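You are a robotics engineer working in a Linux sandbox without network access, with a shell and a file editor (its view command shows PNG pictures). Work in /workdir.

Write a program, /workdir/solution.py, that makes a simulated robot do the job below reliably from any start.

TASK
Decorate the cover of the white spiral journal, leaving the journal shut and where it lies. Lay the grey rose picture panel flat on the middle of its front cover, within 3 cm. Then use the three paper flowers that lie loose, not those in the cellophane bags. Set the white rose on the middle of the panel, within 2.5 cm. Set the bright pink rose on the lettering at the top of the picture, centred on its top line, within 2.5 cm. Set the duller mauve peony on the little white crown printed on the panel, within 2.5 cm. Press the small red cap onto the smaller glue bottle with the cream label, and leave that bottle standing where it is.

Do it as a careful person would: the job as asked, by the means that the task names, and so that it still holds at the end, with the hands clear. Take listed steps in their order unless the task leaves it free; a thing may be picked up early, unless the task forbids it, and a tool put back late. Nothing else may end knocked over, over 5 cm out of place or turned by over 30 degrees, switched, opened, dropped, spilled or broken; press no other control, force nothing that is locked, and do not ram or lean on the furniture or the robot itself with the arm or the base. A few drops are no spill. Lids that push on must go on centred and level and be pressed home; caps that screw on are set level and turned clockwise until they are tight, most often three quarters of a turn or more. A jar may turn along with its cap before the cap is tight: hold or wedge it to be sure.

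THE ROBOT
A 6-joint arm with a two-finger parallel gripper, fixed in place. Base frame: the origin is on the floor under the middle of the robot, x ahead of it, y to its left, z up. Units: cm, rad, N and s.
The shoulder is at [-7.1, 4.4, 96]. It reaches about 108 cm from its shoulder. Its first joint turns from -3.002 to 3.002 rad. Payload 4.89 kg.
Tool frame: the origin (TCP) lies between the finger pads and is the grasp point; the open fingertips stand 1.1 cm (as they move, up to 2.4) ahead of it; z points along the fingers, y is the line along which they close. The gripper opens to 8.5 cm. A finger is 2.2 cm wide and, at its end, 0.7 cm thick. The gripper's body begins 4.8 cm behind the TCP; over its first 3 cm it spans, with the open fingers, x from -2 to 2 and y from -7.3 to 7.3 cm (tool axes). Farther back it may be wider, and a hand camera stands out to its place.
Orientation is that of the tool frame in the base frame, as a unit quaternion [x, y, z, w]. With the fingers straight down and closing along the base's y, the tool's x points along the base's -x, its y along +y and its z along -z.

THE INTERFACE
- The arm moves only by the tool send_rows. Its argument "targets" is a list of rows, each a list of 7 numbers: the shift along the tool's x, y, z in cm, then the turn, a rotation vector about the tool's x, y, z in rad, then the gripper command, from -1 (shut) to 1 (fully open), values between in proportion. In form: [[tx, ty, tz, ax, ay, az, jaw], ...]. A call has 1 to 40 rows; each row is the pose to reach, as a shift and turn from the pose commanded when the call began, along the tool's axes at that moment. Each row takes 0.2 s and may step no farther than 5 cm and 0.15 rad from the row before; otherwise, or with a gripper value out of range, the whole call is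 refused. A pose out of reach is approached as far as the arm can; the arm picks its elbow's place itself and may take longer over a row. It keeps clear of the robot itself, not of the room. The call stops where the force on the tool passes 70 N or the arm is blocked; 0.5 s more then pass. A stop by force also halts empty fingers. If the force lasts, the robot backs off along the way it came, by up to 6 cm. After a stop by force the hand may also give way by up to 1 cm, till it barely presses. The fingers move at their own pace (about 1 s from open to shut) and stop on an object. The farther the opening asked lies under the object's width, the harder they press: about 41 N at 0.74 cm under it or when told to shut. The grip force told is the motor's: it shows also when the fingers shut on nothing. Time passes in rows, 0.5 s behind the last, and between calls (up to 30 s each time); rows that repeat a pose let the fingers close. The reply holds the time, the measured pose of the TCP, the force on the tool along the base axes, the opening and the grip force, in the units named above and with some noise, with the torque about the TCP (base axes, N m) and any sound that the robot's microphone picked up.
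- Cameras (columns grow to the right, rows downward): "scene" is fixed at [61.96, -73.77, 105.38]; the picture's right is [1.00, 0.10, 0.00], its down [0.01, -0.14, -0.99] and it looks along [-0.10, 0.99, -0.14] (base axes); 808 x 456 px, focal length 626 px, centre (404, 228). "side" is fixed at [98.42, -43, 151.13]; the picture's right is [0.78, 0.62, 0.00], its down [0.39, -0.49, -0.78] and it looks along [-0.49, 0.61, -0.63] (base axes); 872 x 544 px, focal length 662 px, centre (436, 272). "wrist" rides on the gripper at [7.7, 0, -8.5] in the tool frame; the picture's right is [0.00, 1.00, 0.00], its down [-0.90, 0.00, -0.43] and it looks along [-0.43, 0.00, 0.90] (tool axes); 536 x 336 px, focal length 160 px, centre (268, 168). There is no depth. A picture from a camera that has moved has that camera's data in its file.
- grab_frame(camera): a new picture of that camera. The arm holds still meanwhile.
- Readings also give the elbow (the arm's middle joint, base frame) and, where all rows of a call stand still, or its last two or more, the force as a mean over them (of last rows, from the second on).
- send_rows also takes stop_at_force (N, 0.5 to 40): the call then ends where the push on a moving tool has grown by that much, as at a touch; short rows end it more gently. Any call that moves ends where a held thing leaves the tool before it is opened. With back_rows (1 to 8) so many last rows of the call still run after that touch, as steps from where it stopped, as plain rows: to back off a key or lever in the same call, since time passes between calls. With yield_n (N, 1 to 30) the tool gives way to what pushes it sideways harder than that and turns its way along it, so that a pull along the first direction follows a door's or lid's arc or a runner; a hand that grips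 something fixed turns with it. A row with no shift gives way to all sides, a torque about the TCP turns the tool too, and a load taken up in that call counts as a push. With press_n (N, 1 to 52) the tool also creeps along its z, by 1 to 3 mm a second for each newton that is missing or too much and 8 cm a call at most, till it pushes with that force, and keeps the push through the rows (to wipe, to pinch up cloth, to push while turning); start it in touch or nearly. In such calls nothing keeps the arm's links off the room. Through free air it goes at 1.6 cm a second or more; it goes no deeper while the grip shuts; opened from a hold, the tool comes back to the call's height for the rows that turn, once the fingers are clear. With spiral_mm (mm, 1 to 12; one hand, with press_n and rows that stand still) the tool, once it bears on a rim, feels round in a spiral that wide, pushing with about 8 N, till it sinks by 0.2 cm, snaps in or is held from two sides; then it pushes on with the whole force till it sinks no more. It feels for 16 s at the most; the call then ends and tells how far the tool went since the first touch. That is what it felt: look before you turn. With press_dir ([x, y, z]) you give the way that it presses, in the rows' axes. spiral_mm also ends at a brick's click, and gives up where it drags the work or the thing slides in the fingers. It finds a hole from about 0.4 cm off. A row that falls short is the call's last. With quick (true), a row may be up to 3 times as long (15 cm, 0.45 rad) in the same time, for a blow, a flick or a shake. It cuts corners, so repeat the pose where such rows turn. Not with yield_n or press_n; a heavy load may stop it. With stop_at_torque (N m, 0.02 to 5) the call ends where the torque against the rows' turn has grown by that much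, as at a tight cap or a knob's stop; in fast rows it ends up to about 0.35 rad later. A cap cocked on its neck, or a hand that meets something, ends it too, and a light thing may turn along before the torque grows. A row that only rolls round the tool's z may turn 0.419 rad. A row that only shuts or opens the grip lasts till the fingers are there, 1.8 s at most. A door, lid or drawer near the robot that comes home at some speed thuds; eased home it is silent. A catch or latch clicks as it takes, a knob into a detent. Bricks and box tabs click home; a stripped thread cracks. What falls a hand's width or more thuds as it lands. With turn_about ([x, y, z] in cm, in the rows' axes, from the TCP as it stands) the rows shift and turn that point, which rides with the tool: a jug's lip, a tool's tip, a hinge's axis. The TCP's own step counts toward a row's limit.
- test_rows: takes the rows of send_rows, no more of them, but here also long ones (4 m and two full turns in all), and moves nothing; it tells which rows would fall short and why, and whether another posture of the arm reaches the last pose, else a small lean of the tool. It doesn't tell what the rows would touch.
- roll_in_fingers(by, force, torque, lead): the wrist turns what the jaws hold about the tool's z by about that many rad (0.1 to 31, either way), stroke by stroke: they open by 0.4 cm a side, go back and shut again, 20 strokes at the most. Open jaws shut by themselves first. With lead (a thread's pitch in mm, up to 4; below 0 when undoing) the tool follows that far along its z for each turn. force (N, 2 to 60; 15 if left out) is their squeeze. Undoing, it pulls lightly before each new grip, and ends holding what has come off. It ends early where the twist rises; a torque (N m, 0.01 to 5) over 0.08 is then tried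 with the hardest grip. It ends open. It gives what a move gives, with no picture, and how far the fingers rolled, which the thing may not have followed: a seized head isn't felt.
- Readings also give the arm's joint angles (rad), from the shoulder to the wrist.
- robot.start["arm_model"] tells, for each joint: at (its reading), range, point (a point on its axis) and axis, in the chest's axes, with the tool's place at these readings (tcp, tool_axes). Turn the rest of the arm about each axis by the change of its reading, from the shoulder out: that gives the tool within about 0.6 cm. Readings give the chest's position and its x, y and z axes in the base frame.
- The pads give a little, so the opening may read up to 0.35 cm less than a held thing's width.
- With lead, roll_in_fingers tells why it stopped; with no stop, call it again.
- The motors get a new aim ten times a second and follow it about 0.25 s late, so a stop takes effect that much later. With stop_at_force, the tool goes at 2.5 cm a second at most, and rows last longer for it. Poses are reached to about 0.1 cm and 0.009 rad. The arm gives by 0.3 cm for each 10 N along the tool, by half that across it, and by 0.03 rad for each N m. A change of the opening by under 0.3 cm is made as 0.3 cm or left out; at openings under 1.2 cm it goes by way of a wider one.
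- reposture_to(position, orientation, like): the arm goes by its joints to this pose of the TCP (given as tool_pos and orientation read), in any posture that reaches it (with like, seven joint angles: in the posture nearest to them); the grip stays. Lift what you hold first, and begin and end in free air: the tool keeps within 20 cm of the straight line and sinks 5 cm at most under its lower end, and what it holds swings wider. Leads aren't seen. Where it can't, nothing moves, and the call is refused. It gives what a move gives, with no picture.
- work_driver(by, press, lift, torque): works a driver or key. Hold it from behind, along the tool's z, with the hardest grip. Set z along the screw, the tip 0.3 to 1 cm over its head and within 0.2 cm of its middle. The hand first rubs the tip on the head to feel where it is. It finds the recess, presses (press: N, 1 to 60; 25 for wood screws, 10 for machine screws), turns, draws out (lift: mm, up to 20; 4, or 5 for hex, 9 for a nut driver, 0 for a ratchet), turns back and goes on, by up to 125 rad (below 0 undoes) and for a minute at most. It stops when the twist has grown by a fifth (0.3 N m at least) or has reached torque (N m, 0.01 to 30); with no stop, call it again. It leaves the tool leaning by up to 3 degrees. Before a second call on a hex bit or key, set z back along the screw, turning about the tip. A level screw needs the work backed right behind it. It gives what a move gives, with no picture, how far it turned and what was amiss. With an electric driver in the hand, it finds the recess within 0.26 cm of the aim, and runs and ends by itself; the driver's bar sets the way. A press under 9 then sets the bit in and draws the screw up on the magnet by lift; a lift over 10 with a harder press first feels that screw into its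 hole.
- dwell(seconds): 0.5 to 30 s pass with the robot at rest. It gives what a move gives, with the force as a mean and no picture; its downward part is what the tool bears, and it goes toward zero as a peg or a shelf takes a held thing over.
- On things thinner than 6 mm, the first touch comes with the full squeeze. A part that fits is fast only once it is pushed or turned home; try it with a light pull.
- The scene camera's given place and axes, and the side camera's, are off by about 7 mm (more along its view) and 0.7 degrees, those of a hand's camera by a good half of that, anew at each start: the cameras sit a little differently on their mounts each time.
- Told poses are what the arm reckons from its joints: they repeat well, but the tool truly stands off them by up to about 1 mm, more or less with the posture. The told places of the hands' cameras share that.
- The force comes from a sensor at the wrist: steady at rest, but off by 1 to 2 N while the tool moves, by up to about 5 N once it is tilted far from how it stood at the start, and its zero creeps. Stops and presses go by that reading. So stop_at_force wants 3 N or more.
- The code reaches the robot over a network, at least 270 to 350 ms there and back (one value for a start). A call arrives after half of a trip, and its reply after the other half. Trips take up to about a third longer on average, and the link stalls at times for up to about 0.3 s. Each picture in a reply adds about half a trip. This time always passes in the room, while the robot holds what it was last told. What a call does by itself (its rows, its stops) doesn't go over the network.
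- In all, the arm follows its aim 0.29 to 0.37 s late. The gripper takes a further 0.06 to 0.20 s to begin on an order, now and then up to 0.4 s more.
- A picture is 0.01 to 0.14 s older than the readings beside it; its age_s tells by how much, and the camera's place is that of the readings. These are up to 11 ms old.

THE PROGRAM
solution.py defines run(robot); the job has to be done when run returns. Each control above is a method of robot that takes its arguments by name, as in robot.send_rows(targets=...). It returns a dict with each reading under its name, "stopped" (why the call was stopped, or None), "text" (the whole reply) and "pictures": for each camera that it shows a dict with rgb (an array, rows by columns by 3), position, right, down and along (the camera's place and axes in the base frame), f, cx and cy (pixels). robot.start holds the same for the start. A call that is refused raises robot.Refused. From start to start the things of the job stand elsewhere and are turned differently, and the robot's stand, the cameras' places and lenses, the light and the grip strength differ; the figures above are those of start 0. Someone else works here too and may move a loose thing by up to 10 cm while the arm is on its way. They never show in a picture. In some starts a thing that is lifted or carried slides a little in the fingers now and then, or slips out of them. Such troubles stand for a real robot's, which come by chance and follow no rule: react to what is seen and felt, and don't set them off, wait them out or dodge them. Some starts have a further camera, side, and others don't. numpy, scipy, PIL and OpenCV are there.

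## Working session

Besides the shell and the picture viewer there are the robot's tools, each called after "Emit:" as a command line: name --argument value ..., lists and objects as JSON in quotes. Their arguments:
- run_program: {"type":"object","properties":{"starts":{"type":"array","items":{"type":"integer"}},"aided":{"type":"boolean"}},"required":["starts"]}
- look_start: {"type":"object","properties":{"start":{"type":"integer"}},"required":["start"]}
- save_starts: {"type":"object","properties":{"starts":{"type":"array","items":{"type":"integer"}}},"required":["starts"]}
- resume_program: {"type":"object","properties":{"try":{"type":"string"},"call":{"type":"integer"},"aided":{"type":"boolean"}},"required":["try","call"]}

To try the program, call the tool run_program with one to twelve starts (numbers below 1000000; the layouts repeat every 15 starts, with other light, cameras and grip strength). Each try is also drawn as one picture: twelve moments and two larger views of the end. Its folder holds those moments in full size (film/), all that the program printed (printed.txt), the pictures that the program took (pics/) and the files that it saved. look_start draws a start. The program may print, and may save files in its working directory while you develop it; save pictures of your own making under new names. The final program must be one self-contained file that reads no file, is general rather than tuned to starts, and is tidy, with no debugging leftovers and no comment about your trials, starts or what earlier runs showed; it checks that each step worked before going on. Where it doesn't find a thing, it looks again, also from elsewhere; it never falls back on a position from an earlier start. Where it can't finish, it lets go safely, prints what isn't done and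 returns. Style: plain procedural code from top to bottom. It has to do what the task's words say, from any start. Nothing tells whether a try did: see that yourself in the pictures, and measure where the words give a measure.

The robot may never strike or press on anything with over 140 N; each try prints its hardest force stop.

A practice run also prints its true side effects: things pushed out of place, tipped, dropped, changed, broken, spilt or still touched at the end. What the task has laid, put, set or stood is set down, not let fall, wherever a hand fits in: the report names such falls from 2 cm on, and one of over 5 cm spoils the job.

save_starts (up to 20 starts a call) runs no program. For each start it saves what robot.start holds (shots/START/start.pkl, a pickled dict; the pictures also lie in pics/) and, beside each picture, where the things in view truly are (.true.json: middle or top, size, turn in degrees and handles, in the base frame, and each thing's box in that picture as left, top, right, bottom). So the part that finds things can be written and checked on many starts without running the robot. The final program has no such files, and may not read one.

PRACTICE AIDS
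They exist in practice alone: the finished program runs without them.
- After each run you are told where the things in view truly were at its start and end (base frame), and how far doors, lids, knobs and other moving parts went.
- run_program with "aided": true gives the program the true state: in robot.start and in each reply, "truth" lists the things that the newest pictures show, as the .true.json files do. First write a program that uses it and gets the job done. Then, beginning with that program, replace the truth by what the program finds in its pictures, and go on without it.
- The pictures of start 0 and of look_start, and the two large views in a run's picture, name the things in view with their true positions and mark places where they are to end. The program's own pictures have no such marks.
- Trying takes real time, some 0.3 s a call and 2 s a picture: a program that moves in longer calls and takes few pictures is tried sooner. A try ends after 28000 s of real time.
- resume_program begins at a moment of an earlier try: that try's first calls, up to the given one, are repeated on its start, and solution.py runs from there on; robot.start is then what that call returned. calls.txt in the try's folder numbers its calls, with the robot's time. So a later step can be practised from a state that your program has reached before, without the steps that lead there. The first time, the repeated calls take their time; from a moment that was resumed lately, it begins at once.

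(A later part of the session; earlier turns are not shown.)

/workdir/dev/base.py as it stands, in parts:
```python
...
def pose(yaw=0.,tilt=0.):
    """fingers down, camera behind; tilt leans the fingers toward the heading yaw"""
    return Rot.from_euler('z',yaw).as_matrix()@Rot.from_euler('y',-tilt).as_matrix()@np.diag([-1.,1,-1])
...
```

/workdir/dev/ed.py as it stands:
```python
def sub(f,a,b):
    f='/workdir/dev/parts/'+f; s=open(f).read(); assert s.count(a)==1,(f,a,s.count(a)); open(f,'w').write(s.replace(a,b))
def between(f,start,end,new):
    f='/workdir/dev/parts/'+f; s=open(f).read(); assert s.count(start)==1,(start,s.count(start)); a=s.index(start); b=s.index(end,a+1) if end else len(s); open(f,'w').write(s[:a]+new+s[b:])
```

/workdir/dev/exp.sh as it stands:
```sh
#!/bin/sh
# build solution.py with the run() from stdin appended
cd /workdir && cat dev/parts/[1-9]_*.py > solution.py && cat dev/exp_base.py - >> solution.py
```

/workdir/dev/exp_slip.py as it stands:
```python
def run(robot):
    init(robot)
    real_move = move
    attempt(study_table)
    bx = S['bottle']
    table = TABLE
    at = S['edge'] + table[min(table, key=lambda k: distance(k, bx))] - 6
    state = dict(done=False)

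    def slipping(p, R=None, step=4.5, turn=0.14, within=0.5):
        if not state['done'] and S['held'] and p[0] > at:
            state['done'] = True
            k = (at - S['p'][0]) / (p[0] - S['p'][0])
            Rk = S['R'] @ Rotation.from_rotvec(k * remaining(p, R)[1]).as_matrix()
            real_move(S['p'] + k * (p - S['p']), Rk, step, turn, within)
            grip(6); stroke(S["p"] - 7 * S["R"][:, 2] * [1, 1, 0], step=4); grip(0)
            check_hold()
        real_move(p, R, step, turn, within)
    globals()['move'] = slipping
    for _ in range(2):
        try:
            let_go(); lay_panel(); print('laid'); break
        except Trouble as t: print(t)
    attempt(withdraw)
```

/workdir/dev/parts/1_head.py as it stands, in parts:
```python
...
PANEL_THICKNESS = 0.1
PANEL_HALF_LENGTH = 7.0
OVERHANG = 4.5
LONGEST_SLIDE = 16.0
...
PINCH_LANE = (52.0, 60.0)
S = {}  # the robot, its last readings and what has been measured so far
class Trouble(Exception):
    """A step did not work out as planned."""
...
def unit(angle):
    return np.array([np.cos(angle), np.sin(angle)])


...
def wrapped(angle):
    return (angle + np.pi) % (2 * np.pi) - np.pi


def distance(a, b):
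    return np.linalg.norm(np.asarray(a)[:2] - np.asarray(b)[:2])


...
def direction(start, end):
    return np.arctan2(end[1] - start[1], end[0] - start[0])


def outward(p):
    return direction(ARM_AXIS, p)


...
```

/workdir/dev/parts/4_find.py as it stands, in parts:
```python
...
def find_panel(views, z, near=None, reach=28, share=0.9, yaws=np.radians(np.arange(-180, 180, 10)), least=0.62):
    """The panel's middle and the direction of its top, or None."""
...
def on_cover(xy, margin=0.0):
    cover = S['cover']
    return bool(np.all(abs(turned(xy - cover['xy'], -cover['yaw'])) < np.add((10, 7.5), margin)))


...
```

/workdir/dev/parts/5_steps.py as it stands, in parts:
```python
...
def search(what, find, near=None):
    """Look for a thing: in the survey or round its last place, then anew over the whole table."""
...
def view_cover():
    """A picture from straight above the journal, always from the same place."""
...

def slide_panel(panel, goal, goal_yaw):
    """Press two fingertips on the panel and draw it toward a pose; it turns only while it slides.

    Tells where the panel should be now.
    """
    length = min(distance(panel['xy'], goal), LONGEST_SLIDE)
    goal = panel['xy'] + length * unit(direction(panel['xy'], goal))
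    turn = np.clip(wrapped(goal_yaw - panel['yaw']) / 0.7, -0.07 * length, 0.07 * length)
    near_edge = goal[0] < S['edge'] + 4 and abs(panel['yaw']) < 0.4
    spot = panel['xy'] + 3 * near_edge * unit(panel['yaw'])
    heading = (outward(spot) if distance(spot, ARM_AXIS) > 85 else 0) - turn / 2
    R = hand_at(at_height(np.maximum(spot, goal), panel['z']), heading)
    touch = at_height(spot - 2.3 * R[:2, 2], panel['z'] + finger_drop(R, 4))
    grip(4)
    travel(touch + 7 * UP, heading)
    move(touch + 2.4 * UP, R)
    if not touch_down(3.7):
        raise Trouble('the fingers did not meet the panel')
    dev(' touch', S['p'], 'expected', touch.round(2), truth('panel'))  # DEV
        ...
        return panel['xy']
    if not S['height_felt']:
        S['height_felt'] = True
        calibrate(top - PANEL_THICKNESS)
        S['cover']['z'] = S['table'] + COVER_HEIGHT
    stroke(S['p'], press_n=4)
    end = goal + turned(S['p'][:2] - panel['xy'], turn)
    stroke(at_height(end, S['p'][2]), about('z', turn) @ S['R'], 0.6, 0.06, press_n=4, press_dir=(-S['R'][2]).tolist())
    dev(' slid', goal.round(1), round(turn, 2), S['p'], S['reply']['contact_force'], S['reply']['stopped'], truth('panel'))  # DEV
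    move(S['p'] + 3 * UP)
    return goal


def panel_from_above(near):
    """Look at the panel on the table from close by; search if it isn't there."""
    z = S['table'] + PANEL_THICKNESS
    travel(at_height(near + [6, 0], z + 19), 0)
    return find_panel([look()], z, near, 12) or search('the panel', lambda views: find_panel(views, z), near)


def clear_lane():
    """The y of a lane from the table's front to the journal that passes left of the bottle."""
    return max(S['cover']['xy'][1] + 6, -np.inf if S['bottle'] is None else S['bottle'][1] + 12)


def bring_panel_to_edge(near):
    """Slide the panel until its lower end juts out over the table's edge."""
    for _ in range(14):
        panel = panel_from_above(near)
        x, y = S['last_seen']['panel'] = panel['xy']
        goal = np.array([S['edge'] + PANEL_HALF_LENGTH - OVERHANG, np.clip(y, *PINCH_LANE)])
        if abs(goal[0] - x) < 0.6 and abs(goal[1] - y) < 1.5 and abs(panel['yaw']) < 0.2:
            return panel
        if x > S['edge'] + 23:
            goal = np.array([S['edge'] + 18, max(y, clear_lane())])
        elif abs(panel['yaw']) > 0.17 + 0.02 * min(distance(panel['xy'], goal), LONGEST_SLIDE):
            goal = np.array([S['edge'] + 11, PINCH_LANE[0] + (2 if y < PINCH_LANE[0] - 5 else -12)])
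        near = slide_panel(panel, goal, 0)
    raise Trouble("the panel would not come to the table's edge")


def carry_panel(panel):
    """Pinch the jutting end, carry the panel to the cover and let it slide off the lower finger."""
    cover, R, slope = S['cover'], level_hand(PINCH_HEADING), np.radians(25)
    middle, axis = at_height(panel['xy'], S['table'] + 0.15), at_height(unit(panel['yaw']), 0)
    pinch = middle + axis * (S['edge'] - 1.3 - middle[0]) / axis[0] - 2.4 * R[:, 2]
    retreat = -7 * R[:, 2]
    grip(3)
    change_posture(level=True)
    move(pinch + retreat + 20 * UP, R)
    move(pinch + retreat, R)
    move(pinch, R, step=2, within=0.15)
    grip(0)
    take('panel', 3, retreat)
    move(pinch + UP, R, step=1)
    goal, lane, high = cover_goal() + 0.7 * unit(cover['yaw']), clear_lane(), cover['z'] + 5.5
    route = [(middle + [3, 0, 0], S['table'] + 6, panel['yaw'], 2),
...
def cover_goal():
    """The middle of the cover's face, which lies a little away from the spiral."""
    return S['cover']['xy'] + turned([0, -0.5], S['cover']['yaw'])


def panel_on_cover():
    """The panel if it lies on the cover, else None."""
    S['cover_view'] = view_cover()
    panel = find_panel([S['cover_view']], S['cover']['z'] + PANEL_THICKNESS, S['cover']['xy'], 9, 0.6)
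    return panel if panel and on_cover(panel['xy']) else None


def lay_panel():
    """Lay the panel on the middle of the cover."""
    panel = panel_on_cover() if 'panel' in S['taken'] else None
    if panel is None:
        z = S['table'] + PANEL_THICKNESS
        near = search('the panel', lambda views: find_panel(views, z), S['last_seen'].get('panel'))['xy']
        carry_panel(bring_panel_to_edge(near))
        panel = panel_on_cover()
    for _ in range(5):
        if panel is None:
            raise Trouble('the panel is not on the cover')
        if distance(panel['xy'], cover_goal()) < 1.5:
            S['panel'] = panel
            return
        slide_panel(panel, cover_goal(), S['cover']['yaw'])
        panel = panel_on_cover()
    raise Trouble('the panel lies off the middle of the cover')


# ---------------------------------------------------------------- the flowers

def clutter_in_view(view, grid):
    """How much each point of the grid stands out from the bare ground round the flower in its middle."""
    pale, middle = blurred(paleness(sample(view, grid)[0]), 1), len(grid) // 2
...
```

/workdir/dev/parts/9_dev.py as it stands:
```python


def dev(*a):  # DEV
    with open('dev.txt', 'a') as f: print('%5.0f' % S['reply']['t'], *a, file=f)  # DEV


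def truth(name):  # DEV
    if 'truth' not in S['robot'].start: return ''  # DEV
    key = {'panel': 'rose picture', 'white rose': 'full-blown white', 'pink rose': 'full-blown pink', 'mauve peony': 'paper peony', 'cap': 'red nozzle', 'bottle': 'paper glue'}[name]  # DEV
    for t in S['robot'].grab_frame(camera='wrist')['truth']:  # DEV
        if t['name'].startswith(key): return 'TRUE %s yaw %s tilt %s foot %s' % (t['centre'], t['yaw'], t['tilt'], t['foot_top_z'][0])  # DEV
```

Emit:
run_program --starts '[23,13,18]' --aided true

```text
start 23: the program ran to its end; ended at 263 s after 150 calls; force stops 0; side effects: rose picture panel was let fall 3 cm into its place; picture: runs/031_start23/film.png
truly, at the start (base frame, cm): rose picture panel middle [38.4, 49.5, 75.1], turned -90.0 degrees; front of the white journal top [96.0, 16.2, 77.0], turned -90.0 degrees; full-blown white paper rose middle [82.9, 32.5, 76.0], turned -90.0 degrees; full-blown pink paper rose middle [83.7, 35.8, 76.0], turned -90.0 degrees; back of the picture panel, along its top edge top [43.8, 49.5, 75.0], turned 90.0 degrees; paper peony middle [66.9, 35.1, 76.0], turned -90.0 degrees; lower right corner of the picture panel top [34.8, 46.7, 75.1], turned -90.0 degrees; paper glue bottle middle [41.9, 9.1, 80.6], turned 149.0 degrees; red nozzle cap middle [49.0, -10.0, 76.4], turned -90.0 degrees; card sheet middle [70.9, 16.1, 75.2], its own corners [[56.7, 26.8, 75.2], [57.2, 4.8, 75.2], [85.2, 5.4, 75.2], [84.6, 27.4, 75.2]], 100% lying open; ivory paper rosebud middle [70.6, -7.6, 75.7], turned -12.0 degrees; small pale pink paper rose middle [72.8, -7.2, 75.9], turned -120.0 degrees; small pale pink paper rose middle [74.6, -6.2, 76.4], turned 119.0 degrees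; small pale pink paper rose middle [71.6, -10.1, 75.9], turned 89.0 degrees; small ivory paper rose middle [76.3, -5.4, 75.8], turned 30.0 degrees; craft mat middle [79.2, 10.9, 75.1], turned -90.0 degrees
truly, at the end (base frame, cm): rose picture panel middle [70.3, 22.6, 75.3], turned -108.0 degrees; front of the white journal top [96.0, 16.2, 77.0], turned -90.0 degrees; full-blown white paper rose middle [82.9, 32.5, 76.0], turned -90.0 degrees; full-blown pink paper rose middle [83.7, 35.8, 76.0], turned -90.0 degrees; back of the picture panel, along its top edge top [75.5, 20.9, 75.2], turned 72.0 degrees; paper peony middle [66.9, 35.1, 76.0], turned -90.0 degrees; lower right corner of the picture panel top [66.0, 21.0, 75.4], turned -108.0 degrees; paper glue bottle middle [41.9, 9.1, 80.6], turned 149.0 degrees; card sheet middle [70.9, 16.1, 75.2], its own corners [[56.6, 26.8, 75.2], [57.2, 4.8, 75.2], [85.2, 5.5, 75.2], [84.6, 27.5, 75.2]], 100% lying open; craft mat middle [79.2, 10.9, 75.1], turned -90.0 degrees; lace border strip middle [80.2, 8.1, 75.3], its own corners [[82.8, 13.4, 75.3], [74.4, 6.7, 75.3], [77.6, 2.7, 75.3], [86.0, 9.4, 75.3]], 100% lying open; large cream paper rose middle [81.0, 39.5, 76.1], turned -33.0 degrees; black card offcut middle [61.5, 52.0, 75.0], its own corners [[59.5, 57.1, 75.0], [61.8, 46.5, 75.0], [63.5, 46.9, 75.0], [61.3, 57.5, 75.0]], 100% lying open; white card offcut middle [57.5, 53.0, 75.0], its own corners [[57.2, 58.0, 75.0], [56.5, 48.0, 75.0], [57.9, 48.0, 75.0], [58.6, 57.9, 75.0]], 100% lying open; red nozzle cap middle [49.0, -10.0, 76.4], turned -90.0 degrees; ivory paper rosebud middle [70.6, -7.6, 75.7], turned -12.0 degrees
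truly, parts that move: brown journal cover turns from 0 (shut) to 180 (open) degrees: -0 at the start, -0 to -0 on the way, -0 at the end; first chipboard page of the brown journal turns from 0 (shut) to 180 (open) degrees: -0 at the start, -0 to -0 on the way, -0 at the end; white journal cover turns from 0 (shut) to 180 (open) degrees: -0 at the start, -0 to -0 on the way, -0 at the end; first chipboard page of the white journal turns from 0 (shut) to 180 (open) degrees: -0 at the start, -0 to -0 on the way, -0 at the end; second chipboard page of the white journal turns from 0 (shut) to 180 (open) degrees: -0 at the start, -0 to -0 on the way, -0 at the end; third chipboard page of the white journal turns from 0 (shut) to 180 (open) degrees: -0 at the start, -0 to -0 on the way, -0 at the end; fourth chipboard page of the white journal turns from 0 (shut) to 180 (open) degrees: -0 at the start, -0 to -0 on the way, -0 at the end; fifth chipboard page of the white journal turns from 0 (shut) to 180 (open) degrees: -0 at the start, -0 to -0 on the way, -0 at the end
the panel is not in the fingers
the panel is not in the fingers

start 13: the program ran to its end; ended at 343 s after 189 calls; force stops 0; side effects: none; picture: runs/031_start13/film.png
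truly, at the start (base frame, cm): rose picture panel middle [37.3, 51.5, 75.1], turned -90.0 degrees; front of the white journal top [91.0, 21.2, 77.0], turned -90.0 degrees; full-blown white paper rose middle [79.8, 35.4, 76.0], turned 67.0 degrees; full-blown pink paper rose middle [78.7, 40.8, 76.0], turned -90.0 degrees; back of the picture panel, along its top edge top [42.7, 51.5, 75.0], turned 90.0 degrees; paper peony middle [59.9, 37.0, 76.0], turned -90.0 degrees; lower right corner of the picture panel top [33.7, 48.7, 75.1], turned -90.0 degrees; paper glue bottle middle [44.9, 9.2, 80.6], turned 44.0 degrees; ivory paper rosebud middle [65.6, -2.6, 75.7], turned -12.0 degrees; small pale pink paper rose middle [69.6, -1.2, 76.4], turned 119.0 degrees; small pale pink paper rose middle [67.8, -2.2, 75.9], turned -120.0 degrees; small pale pink paper rose middle [66.6, -5.1, 75.9], turned 89.0 degrees; small ivory paper rose middle [71.3, -0.4, 75.8], turned 30.0 degrees; pale pink paper rosebud middle [68.9, -4.2, 75.8], turned 155.0 degrees; medium pale pink paper rose middle [71.0, -3.4, 76.0], turned -117.0 degrees; red nozzle cap middle [44.0, -5.0, 76.4], turned -90.0 degrees
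truly, at the end (base frame, cm): rose picture panel middle [90.9, 21.5, 77.1], turned -90.0 degrees; front of the white journal top [91.0, 21.2, 77.0], turned -90.0 degrees; full-blown white paper rose middle [79.8, 35.4, 76.0], turned 67.0 degrees; full-blown pink paper rose middle [78.7, 40.8, 76.0], turned -90.0 degrees; back of the picture panel, along its top edge top [96.3, 21.5, 77.0], turned 90.0 degrees; paper peony middle [59.9, 37.0, 76.0], turned -90.0 degrees; lower right corner of the picture panel top [87.2, 18.7, 77.2], turned -90.0 degrees; paper glue bottle middle [44.9, 9.2, 80.6], turned 44.0 degrees; white journal cover middle [91.0, 22.0, 76.9], turned to -0.0 degrees (shut 0.0, open 180.0); first chipboard page of the white journal middle [91.0, 22.2, 76.7], turned to -0.0 degrees (shut 0.0, open 180.0); second chipboard page of the white journal middle [91.0, 22.2, 76.5], turned to -0.0 degrees (shut 0.0, open 180.0); third chipboard page of the white journal middle [91.0, 22.2, 76.3], turned to -0.0 degrees (shut 0.0, open 180.0); fourth chipboard page of the white journal middle [91.0, 22.2, 76.2], turned to -0.0 degrees (shut 0.0, open 180.0); fifth chipboard page of the white journal middle [91.0, 22.2, 76.0], turned to -0.0 degrees (shut 0.0, open 180.0); sixth chipboard page of the white journal middle [91.0, 22.2, 75.8], turned to -0.0 degrees (shut 0.0, open 180.0); seventh chipboard page of the white journal middle [91.0, 22.2, 75.7], turned to -0.0 degrees (shut 0.0, open 180.0)
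truly, parts that move: white journal cover turns from 0 (shut) to 180 (open) degrees: -0 at the start, -0 to -0 on the way, -0 at the end; first chipboard page of the white journal turns from 0 (shut) to 180 (open) degrees: -0 at the start, -0 to -0 on the way, -0 at the end; second chipboard page of the white journal turns from 0 (shut) to 180 (open) degrees: -0 at the start, -0 to -0 on the way, -0 at the end; third chipboard page of the white journal turns from 0 (shut) to 180 (open) degrees: -0 at the start, -0 to -0 on the way, -0 at the end; fourth chipboard page of the white journal turns from 0 (shut) to 180 (open) degrees: -0 at the start, -0 to -0 on the way, -0 at the end; fifth chipboard page of the white journal turns from 0 (shut) to 180 (open) degrees: -0 at the start, -0 to -0 on the way, -0 at the end; sixth chipboard page of the white journal turns from 0 (shut) to 180 (open) degrees: -0 at the start, -0 to -0 on the way, -0 at the end; seventh chipboard page of the white journal turns from 0 (shut) to 180 (open) degrees: -0 at the start, -0 to -0 on the way, -0 at the end
the panel is not in the fingers
laid

start 18: the program ran to its end; ended at 384 s after 222 calls; force stops 0; side effects: orange sheet was pushed out of place; lace strip was pushed out of place; picture: runs/031_start18/film.png
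truly, at the start (base frame, cm): rose picture panel middle [44.3, 57.8, 75.1], turned -90.0 degrees; front of the white journal top [96.0, 26.2, 77.0], turned -90.0 degrees; full-blown white paper rose middle [82.9, 42.5, 76.0], turned -90.0 degrees; full-blown pink paper rose middle [83.7, 45.8, 76.0], turned -90.0 degrees; back of the picture panel, along its top edge top [49.7, 57.8, 75.0], turned 90.0 degrees; paper peony middle [68.7, 44.0, 76.0], turned -90.0 degrees; lower right corner of the picture panel top [40.7, 55.0, 75.1], turned -90.0 degrees; paper glue bottle middle [33.7, 17.9, 80.6], turned -131.0 degrees; card sheet middle [70.9, 26.1, 75.2], its own corners [[56.7, 36.8, 75.2], [57.2, 14.8, 75.2], [85.2, 15.4, 75.2], [84.6, 37.4, 75.2]], 100% lying open; white card offcut middle [57.5, 63.0, 75.0], its own corners [[57.2, 68.0, 75.0], [56.5, 58.0, 75.0], [57.9, 58.0, 75.0], [58.6, 67.9, 75.0]], 100% lying open; black card offcut middle [61.5, 62.0, 75.0], its own corners [[59.5, 67.1, 75.0], [61.8, 56.5, 75.0], [63.5, 56.9, 75.0], [61.3, 67.5, 75.0]], 100% lying open
truly, at the end (base frame, cm): rose picture panel middle [96.1, 26.4, 77.1], turned -90.0 degrees; front of the white journal top [96.0, 26.2, 77.0], turned -90.0 degrees; full-blown white paper rose middle [82.9, 42.5, 76.0], turned -90.0 degrees; full-blown pink paper rose middle [83.7, 45.8, 76.0], turned -90.0 degrees; back of the picture panel, along its top edge top [101.5, 26.4, 77.0], turned 90.0 degrees; paper peony middle [68.7, 44.0, 76.0], turned -90.0 degrees; lower right corner of the picture panel top [92.5, 23.6, 77.2], turned -90.0 degrees; paper glue bottle middle [33.7, 17.9, 80.6], turned -131.0 degrees; white journal cover middle [96.0, 27.0, 76.9], turned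 to -0.0 degrees (shut 0.0, open 180.0); first chipboard page of the white journal middle [96.0, 27.2, 76.7], turned to -0.0 degrees (shut 0.0, open 180.0); second chipboard page of the white journal middle [96.0, 27.2, 76.5], turned to -0.0 degrees (shut 0.0, open 180.0); third chipboard page of the white journal middle [96.0, 27.2, 76.3], turned to -0.0 degrees (shut 0.0, open 180.0); fourth chipboard page of the white journal middle [96.0, 27.2, 76.2], turned to -0.0 degrees (shut 0.0, open 180.0); fifth chipboard page of the white journal middle [96.0, 27.2, 76.0], turned to -0.0 degrees (shut 0.0, open 180.0); sixth chipboard page of the white journal middle [96.0, 27.2, 75.8], turned to -0.0 degrees (shut 0.0, open 180.0); seventh chipboard page of the white journal middle [96.0, 27.2, 75.7], turned to -0.0 degrees (shut 0.0, open 180.0)
truly, parts that move: white journal cover turns from 0 (shut) to 180 (open) degrees: -0 at the start, -0 to -0 on the way, -0 at the end; first chipboard page of the white journal turns from 0 (shut) to 180 (open) degrees: -0 at the start, -0 to -0 on the way, -0 at the end; second chipboard page of the white journal turns from 0 (shut) to 180 (open) degrees: -0 at the start, -0 to -0 on the way, -0 at the end; third chipboard page of the white journal turns from 0 (shut) to 180 (open) degrees: -0 at the start, -0 to -0 on the way, -0 at the end; fourth chipboard page of the white journal turns from 0 (shut) to 180 (open) degrees: -0 at the start, -0 to -0 on the way, -0 at the end; fifth chipboard page of the white journal turns from 0 (shut) to 180 (open) degrees: -0 at the start, -0 to -0 on the way, -0 at the end; sixth chipboard page of the white journal turns from 0 (shut) to 180 (open) degrees: -0 at the start, -0 to -0 on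 the way, -0 at the end; seventh chipboard page of the white journal turns from 0 (shut) to 180 (open) degrees: -0 at the start, -0 to -0 on the way, -0 at the end
the panel is not in the fingers
laid
```

```bash
cd /workdir; for s in 23 13 18; do echo == $s; sed -n '/LOST/,$p' runs/031_start$s/dev.txt | grep -E "LOST|slid|touch|hold" | cut -c1-150 | head -24; done
```

```text
== 23
  117    LOST panel [42.7  27.59 83.96] 0.0 28.2 TRUE [48.1, 31.9, 75.1] yaw -101.0 tilt 0 foot 75.0
  163  touch [48.08 31.95 77.35] expected [48.07 31.85 77.36] TRUE [48.1, 31.9, 75.1] yaw -101.0 tilt 0 foot 75.0
  172  slid [37.6 43.9] 0.25 [37.6  43.97 77.34] [1.6, -1.8, 4.6] None TRUE [39.1, 42.0, 75.1] yaw -89.0 tilt 0 foot 75.0
  184  touch [42.02 42.1  77.36] expected [42.03 42.03 77.36] TRUE [39.1, 42.0, 75.1] yaw -89.0 tilt 0 foot 75.0
  191  slid [30.6 52. ] -0.02 [33.63 52.02 77.35] [1.8, -2.4, 5.2] None TRUE [31.6, 50.1, 75.1] yaw -89.0 tilt 0 foot 75.0
  202  touch [34.52 50.16 77.38] expected [34.51 50.19 77.36] TRUE [31.6, 50.1, 75.1] yaw -89.0 tilt 0 foot 75.0
  206  slid [30.6 52. ] -0.02 [33.68 51.87 77.34] [1.5, -2.5, 4.8] None TRUE [30.8, 51.6, 75.1] yaw -90.0 tilt 0 foot 75.0
  228    hold panel [24.84 50.35 75.1 ] 0.13 31.3 TRUE [30.8, 51.6, 75.1] yaw -90.0 tilt 0 foot 75.0
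  234    hold panel [28.36 50.23 83.53] 0.13 31.8 TRUE [33.8, 51.5, 81.0] yaw -90.0 tilt 25 foot 78.0
  239    hold panel [44.76 24.46 83.9 ] 0.13 31.6 TRUE [50.1, 23.0, 81.4] yaw -118.0 tilt 25 foot 78.3
  248    LOST panel [61.61 23.47 84.98] 0.0 31.7 TRUE [70.3, 22.6, 75.3] yaw -108.0 tilt 0 foot 75.2
== 13
  136    LOST panel [40.72 28.5  84.35] 0.0 35.6 TRUE [47.9, 27.7, 75.2] yaw -107.0 tilt 1 foot 75.0
  184  touch [47.89 27.69 77.54] expected [47.87 27.71 77.39] TRUE [47.9, 27.7, 75.2] yaw -107.0 tilt 1 foot 75.0
  190  slid [41.2 28.1] 0.41 [41.23 28.13 77.37] [0.0, -1.2, 1.2] None TRUE [43.2, 28.3, 75.1] yaw -103.0 tilt 0 foot 75.0
  205  touch [43.04 28.34 77.36] expected [43.06 28.33 77.39] TRUE [43.2, 28.3, 75.1] yaw -103.0 tilt 0 foot 75.0
  214  slid [33.6 41.2] 0.31 [33.68 41.26 77.37] [0.2, -1.5, 2.2] None TRUE [35.1, 39.1, 75.1] yaw -90.0 tilt 0 foot 75.0
  228  touch [38.03 39.21 77.4 ] expected [37.98 39.19 77.39] TRUE [35.0, 39.1, 75.1] yaw -90.0 tilt 0 foot 75.0
  237  slid [25.7 52. ] -0.01 [28.73 51.98 77.4 ] [0.4, -0.9, 2.6] None TRUE [26.8, 49.2, 75.1] yaw -89.0 tilt 0 foot 75.0
  249  touch [29.66 49.34 77.39] expected [29.75 49.36 77.39] TRUE [26.8, 49.2, 75.1] yaw -89.0 tilt 0 foot 75.0
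  254  slid [25.7 52. ] -0.04 [28.64 51.85 77.36] [1.2, -3.0, 6.1] None TRUE [25.9, 51.2, 75.1] yaw -89.0 tilt 0 foot 75.0
  277    hold panel [20.05 49.9  75.17] 0.12 36.5 TRUE [25.8, 51.3, 75.2] yaw -89.0 tilt 0 foot 75.1
  283    hold panel [23.47 49.96 83.45] 0.12 36.9 TRUE [28.7, 51.3, 81.0] yaw -90.0 tilt 25 foot 78.0
  288    hold panel [39.83 29.48 84.07] 0.12 36.8 TRUE [45.1, 28.1, 81.6] yaw -118.0 tilt 25 foot 78.6
  293    hold panel [64.39 29.53 85.12] 0.12 36.1 TRUE [69.7, 28.2, 82.7] yaw -118.0 tilt 25 foot 79.6
  297    hold panel [78.37 20.34 85.06] 0.12 36.7 TRUE [83.7, 21.6, 82.6] yaw -90.0 tilt 25 foot 79.6
  301    hold panel [86.28 20.31 85.01] 0.12 36.7 TRUE [91.6, 21.6, 82.5] yaw -90.0 tilt 25 foot 79.5
  305    hold panel [86.4  20.35 82.64] 0.12 36.4 TRUE [91.7, 21.5, 80.2] yaw -91.0 tilt 25 foot 77.1
== 18
  138    LOST panel [73.27 24.93 85.06] 0.0 30.8 TRUE [81.4, 27.2, 76.4] yaw -88.0 tilt 9 foot 75.2
  190  touch [81.39 27.52 78.86] expected [81.42 27.52 77.37] TRUE [81.4, 27.2, 76.4] yaw -88.0 tilt 9 foot 75.2
  199  slid [65.6 30. ] -0.06 [65.7  30.01 77.54] [2.0, -0.1, 4.4] None TRUE [74.7, 28.1, 75.3] yaw -91.0 tilt 0 foot 75.2
  211  touch [74.56 28.05 77.66] expected [74.57 28.07 77.37] TRUE [74.7, 28.0, 75.3] yaw -91.0 tilt 1 foot 75.2
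  220  slid [58.8 30.9] 0.01 [58.88 30.85 77.62] [1.8, -0.3, 5.2] None TRUE [59.0, 30.8, 75.3] yaw -90.0 tilt 0 foot 75.2
  234  touch [58.89 30.95 77.61] expected [58.87 30.89 77.37] TRUE [58.9, 30.9, 75.3] yaw -90.0 tilt 0 foot 75.2
  242  slid [46.1 33.1] -0.01 [46.14 33.12 77.38] [0.9, -0.2, 4.0] None TRUE [46.4, 32.9, 75.1] yaw -90.0 tilt 0 foot 75.0
  256  touch [46.36 32.94 77.42] expected [46.34 32.97 77.37] TRUE [46.4, 32.9, 75.1] yaw -90.0 tilt 0 foot 75.0
  264  slid [36.1 45.3] -0.0 [36.2  45.25 77.36] [0.9, -3.0, 5.5] None TRUE [36.9, 44.1, 75.1] yaw -86.0 tilt 0 foot 75.0
  277  touch [39.82 44.44 77.38] expected [39.83 44.38 77.37] TRUE [36.9, 44.1, 75.1] yaw -86.0 tilt 0 foot 75.0
  284  slid [30.6 52. ] -0.1 [33.58 51.99 77.37] [0.5, -1.5, 2.6] None TRUE [31.4, 50.4, 75.1] yaw -90.0 tilt 0 foot 75.0
  295  touch [34.4  50.62 77.39] expected [34.34 50.53 77.37] TRUE [31.4, 50.5, 75.1] yaw -90.0 tilt 0 foot 75.0
  299  slid [30.6 52. ] -0.01 [33.64 51.96 77.37] [0.5, -1.5, 3.8] None TRUE [30.8, 51.5, 75.1] yaw -90.0 tilt 0 foot 75.0
  321    hold panel [24.84 50.16 75.2 ] 0.11 30.7 TRUE [30.7, 51.5, 75.2] yaw -90.0 tilt 0 foot 75.1
  326    hold panel [28.45 50.26 83.46] 0.11 30.7 TRUE [33.8, 51.6, 80.9] yaw -90.0 tilt 25 foot 77.9
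  330    hold panel [44.77 34.47 83.98] 0.11 30.9 TRUE [50.1, 33.1, 81.5] yaw -118.0 tilt 25 foot 78.5
  335    hold panel [69.36 34.37 84.93] 0.11 30.8 TRUE [74.7, 33.0, 82.4] yaw -118.0 tilt 25 foot 79.4
  340    hold panel [83.27 25.24 84.96] 0.11 30.5 TRUE [88.7, 26.5, 82.5] yaw -91.0 tilt 25 foot 79.5
  343    hold panel [91.43 25.28 84.95] 0.11 30.8 TRUE [96.8, 26.6, 82.4] yaw -90.0 tilt 25 foot 79.4
  346    hold panel [91.27 25.32 82.69] 0.11 30.4 TRUE [96.9, 26.6, 80.1] yaw -91.0 tilt 25 foot 77.0
```

View /workdir/runs/031_start18/film.png

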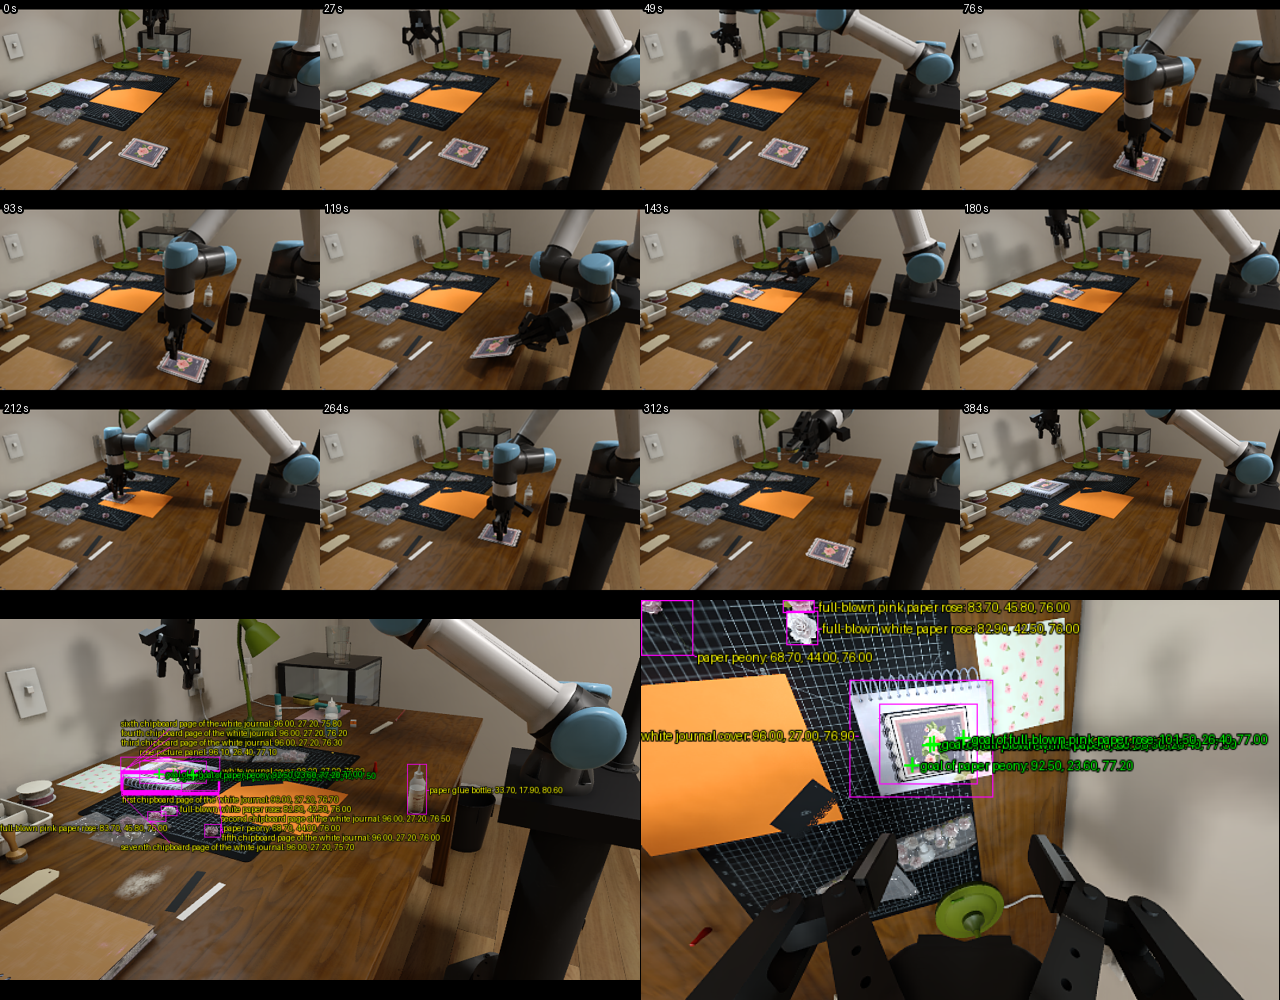

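```bash
cd /workdir/dev; python3 - <<'E'
from ed import *
between('5_steps.py','def slide_panel(','    heading = (outward(spot)','''def slide_panel(panel, goal, goal_yaw, ahead=0.0, longest=LONGEST_SLIDE):
    """Press two fingertips down so far ahead of the panel's middle and draw it toward a pose.

    It turns only while it slides. Tells where it should be now.
    """
    length = min(distance(panel['xy'], goal), longest)
    goal = panel['xy'] + length * unit(direction(panel['xy'], goal))
    turn = np.clip(wrapped(goal_yaw - panel['yaw']) / 0.7, -0.07 * length, 0.07 * length)
    spot = panel['xy'] + [ahead, 0]
''')
between('5_steps.py','def clear_lane(','def carry_panel(','''def clear_lane():
    """The y of a lane from the table's front to the journal that passes left of the bottle."""
    return max(S['cover']['xy'][1] + 4, -np.inf if S['bottle'] is None else S['bottle'][1] + 12)


def bring_panel_forward(panel):
    """Draw a fallen panel off the card or the mat, in short strokes; by its far edge if it clings."""
    clings = False
    for _ in range(14):
        if panel['xy'][0] < S['edge'] + 24:
            break
        goal = np.array([S['edge'] + 18, max(panel['xy'][1], clear_lane())])
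        near = slide_panel(panel, goal, panel['yaw'], 10.5, 9) if clings else slide_panel(panel, goal, 0, 1, 6)
        before, panel = panel, panel_from_above(near)
        clings |= distance(before['xy'], near) > 3 and distance(before['xy'], panel['xy']) < 1
    return panel


def bring_panel_to_edge(near):
    """Slide the panel until its lower end juts out over the table's edge."""
    for _ in range(12):
        panel = bring_panel_forward(panel_from_above(near))
        (x, y), askew = panel['xy'], abs(panel['yaw'])
        S['last_seen']['panel'] = panel['xy']
        goal = np.array([S['edge'] + PANEL_HALF_LENGTH - OVERHANG, np.clip(y, *PINCH_LANE)])
        way = distance(panel['xy'], goal)
        if abs(goal[0] - x) < 0.6 and abs(goal[1] - y) < 1.5 and askew < 0.2:
            return panel
        if askew > 0.17 + 0.02 * way:
            near = slide_panel(panel, [S['edge'] + 11, PINCH_LANE[0] + (2 if y < PINCH_LANE[0] - 5 else -12)], 0)
        else:
            near = slide_panel(panel, goal, 0, 3 if way < LONGEST_SLIDE + 2 else 0)
    raise Trouble("the panel would not come to the table's edge")


''')
between('5_steps.py','def panel_on_cover(','# ---------------------------------------------------------------- the flowers','''def panel_on_cover():
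    """The panel if it lies on the cover, or leans on it with its top well over the front edge; else None."""
    S['cover_view'] = view_cover()
    panel = find_panel([S['cover_view']], S['cover']['z'] + PANEL_THICKNESS, S['cover']['xy'], 9, 0.6)
    if panel is None:
        panel = find_panel([S['cover_view']], S['table'] + 1.3, S['cover']['xy'] - [12, 0], 5, 0.6, least=0.55)
    return panel if panel and on_cover(panel['xy'] + [4.3, 0]) or panel and on_cover(panel['xy']) else None


def lay_panel():
    """Lay the panel on the middle of the cover."""
    panel = panel_on_cover() if 'panel' in S['taken'] else None
    if panel is None:
        z = S['table'] + PANEL_THICKNESS
        near = search('the panel', lambda views: find_panel(views, z), S['last_seen'].get('panel'))['xy']
        carry_panel(bring_panel_to_edge(near))
        panel = panel_on_cover()
    for _ in range(6):
        if panel is None:
            raise Trouble('the panel is not on the cover')
        if distance(panel['xy'], cover_goal()) < 1.5:
            S['panel'] = panel
            return
        ahead = 0 if on_cover(panel['xy'], -1.5) else 5
        slide_panel(panel, cover_goal(), S['cover']['yaw'], ahead, LONGEST_SLIDE if ahead == 0 else 5)
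        panel = panel_on_cover()
    raise Trouble('the panel lies off the middle of the cover')


''')
sub('9_dev.py',"'bottle': 'paper glue'}","'bottle': 'paper glue', 'card': 'card sheet'}")
sub('5_steps.py',"S['reply']['stopped'], truth('panel'))","S['reply']['stopped'], truth('panel'), truth('card'))")
sub('9_dev.py',"return 'TRUE %s yaw %s tilt %s foot %s' % (t['centre'], t['yaw'], t['tilt'], t['foot_top_z'][0])","return 'TRUE %s yaw %s tilt %s foot %s' % (t['centre'], t.get('yaw'), t.get('tilt'), t.get('foot_top_z', [0])[0])")
E
sed -i 's/for _ in range(2):/for _ in range(3):/' exp_slip.py
(echo "TABLE = {(52.8, 13.9): 53, (36.9, 24.2): 35, (41.9, 9.1): 46, (44.9, 9.2): 30, (33.7, 17.9): 57, (47.9, 2.6): 61}"; cat exp_slip.py) | sh exp.sh
```

```text
(no output)
```

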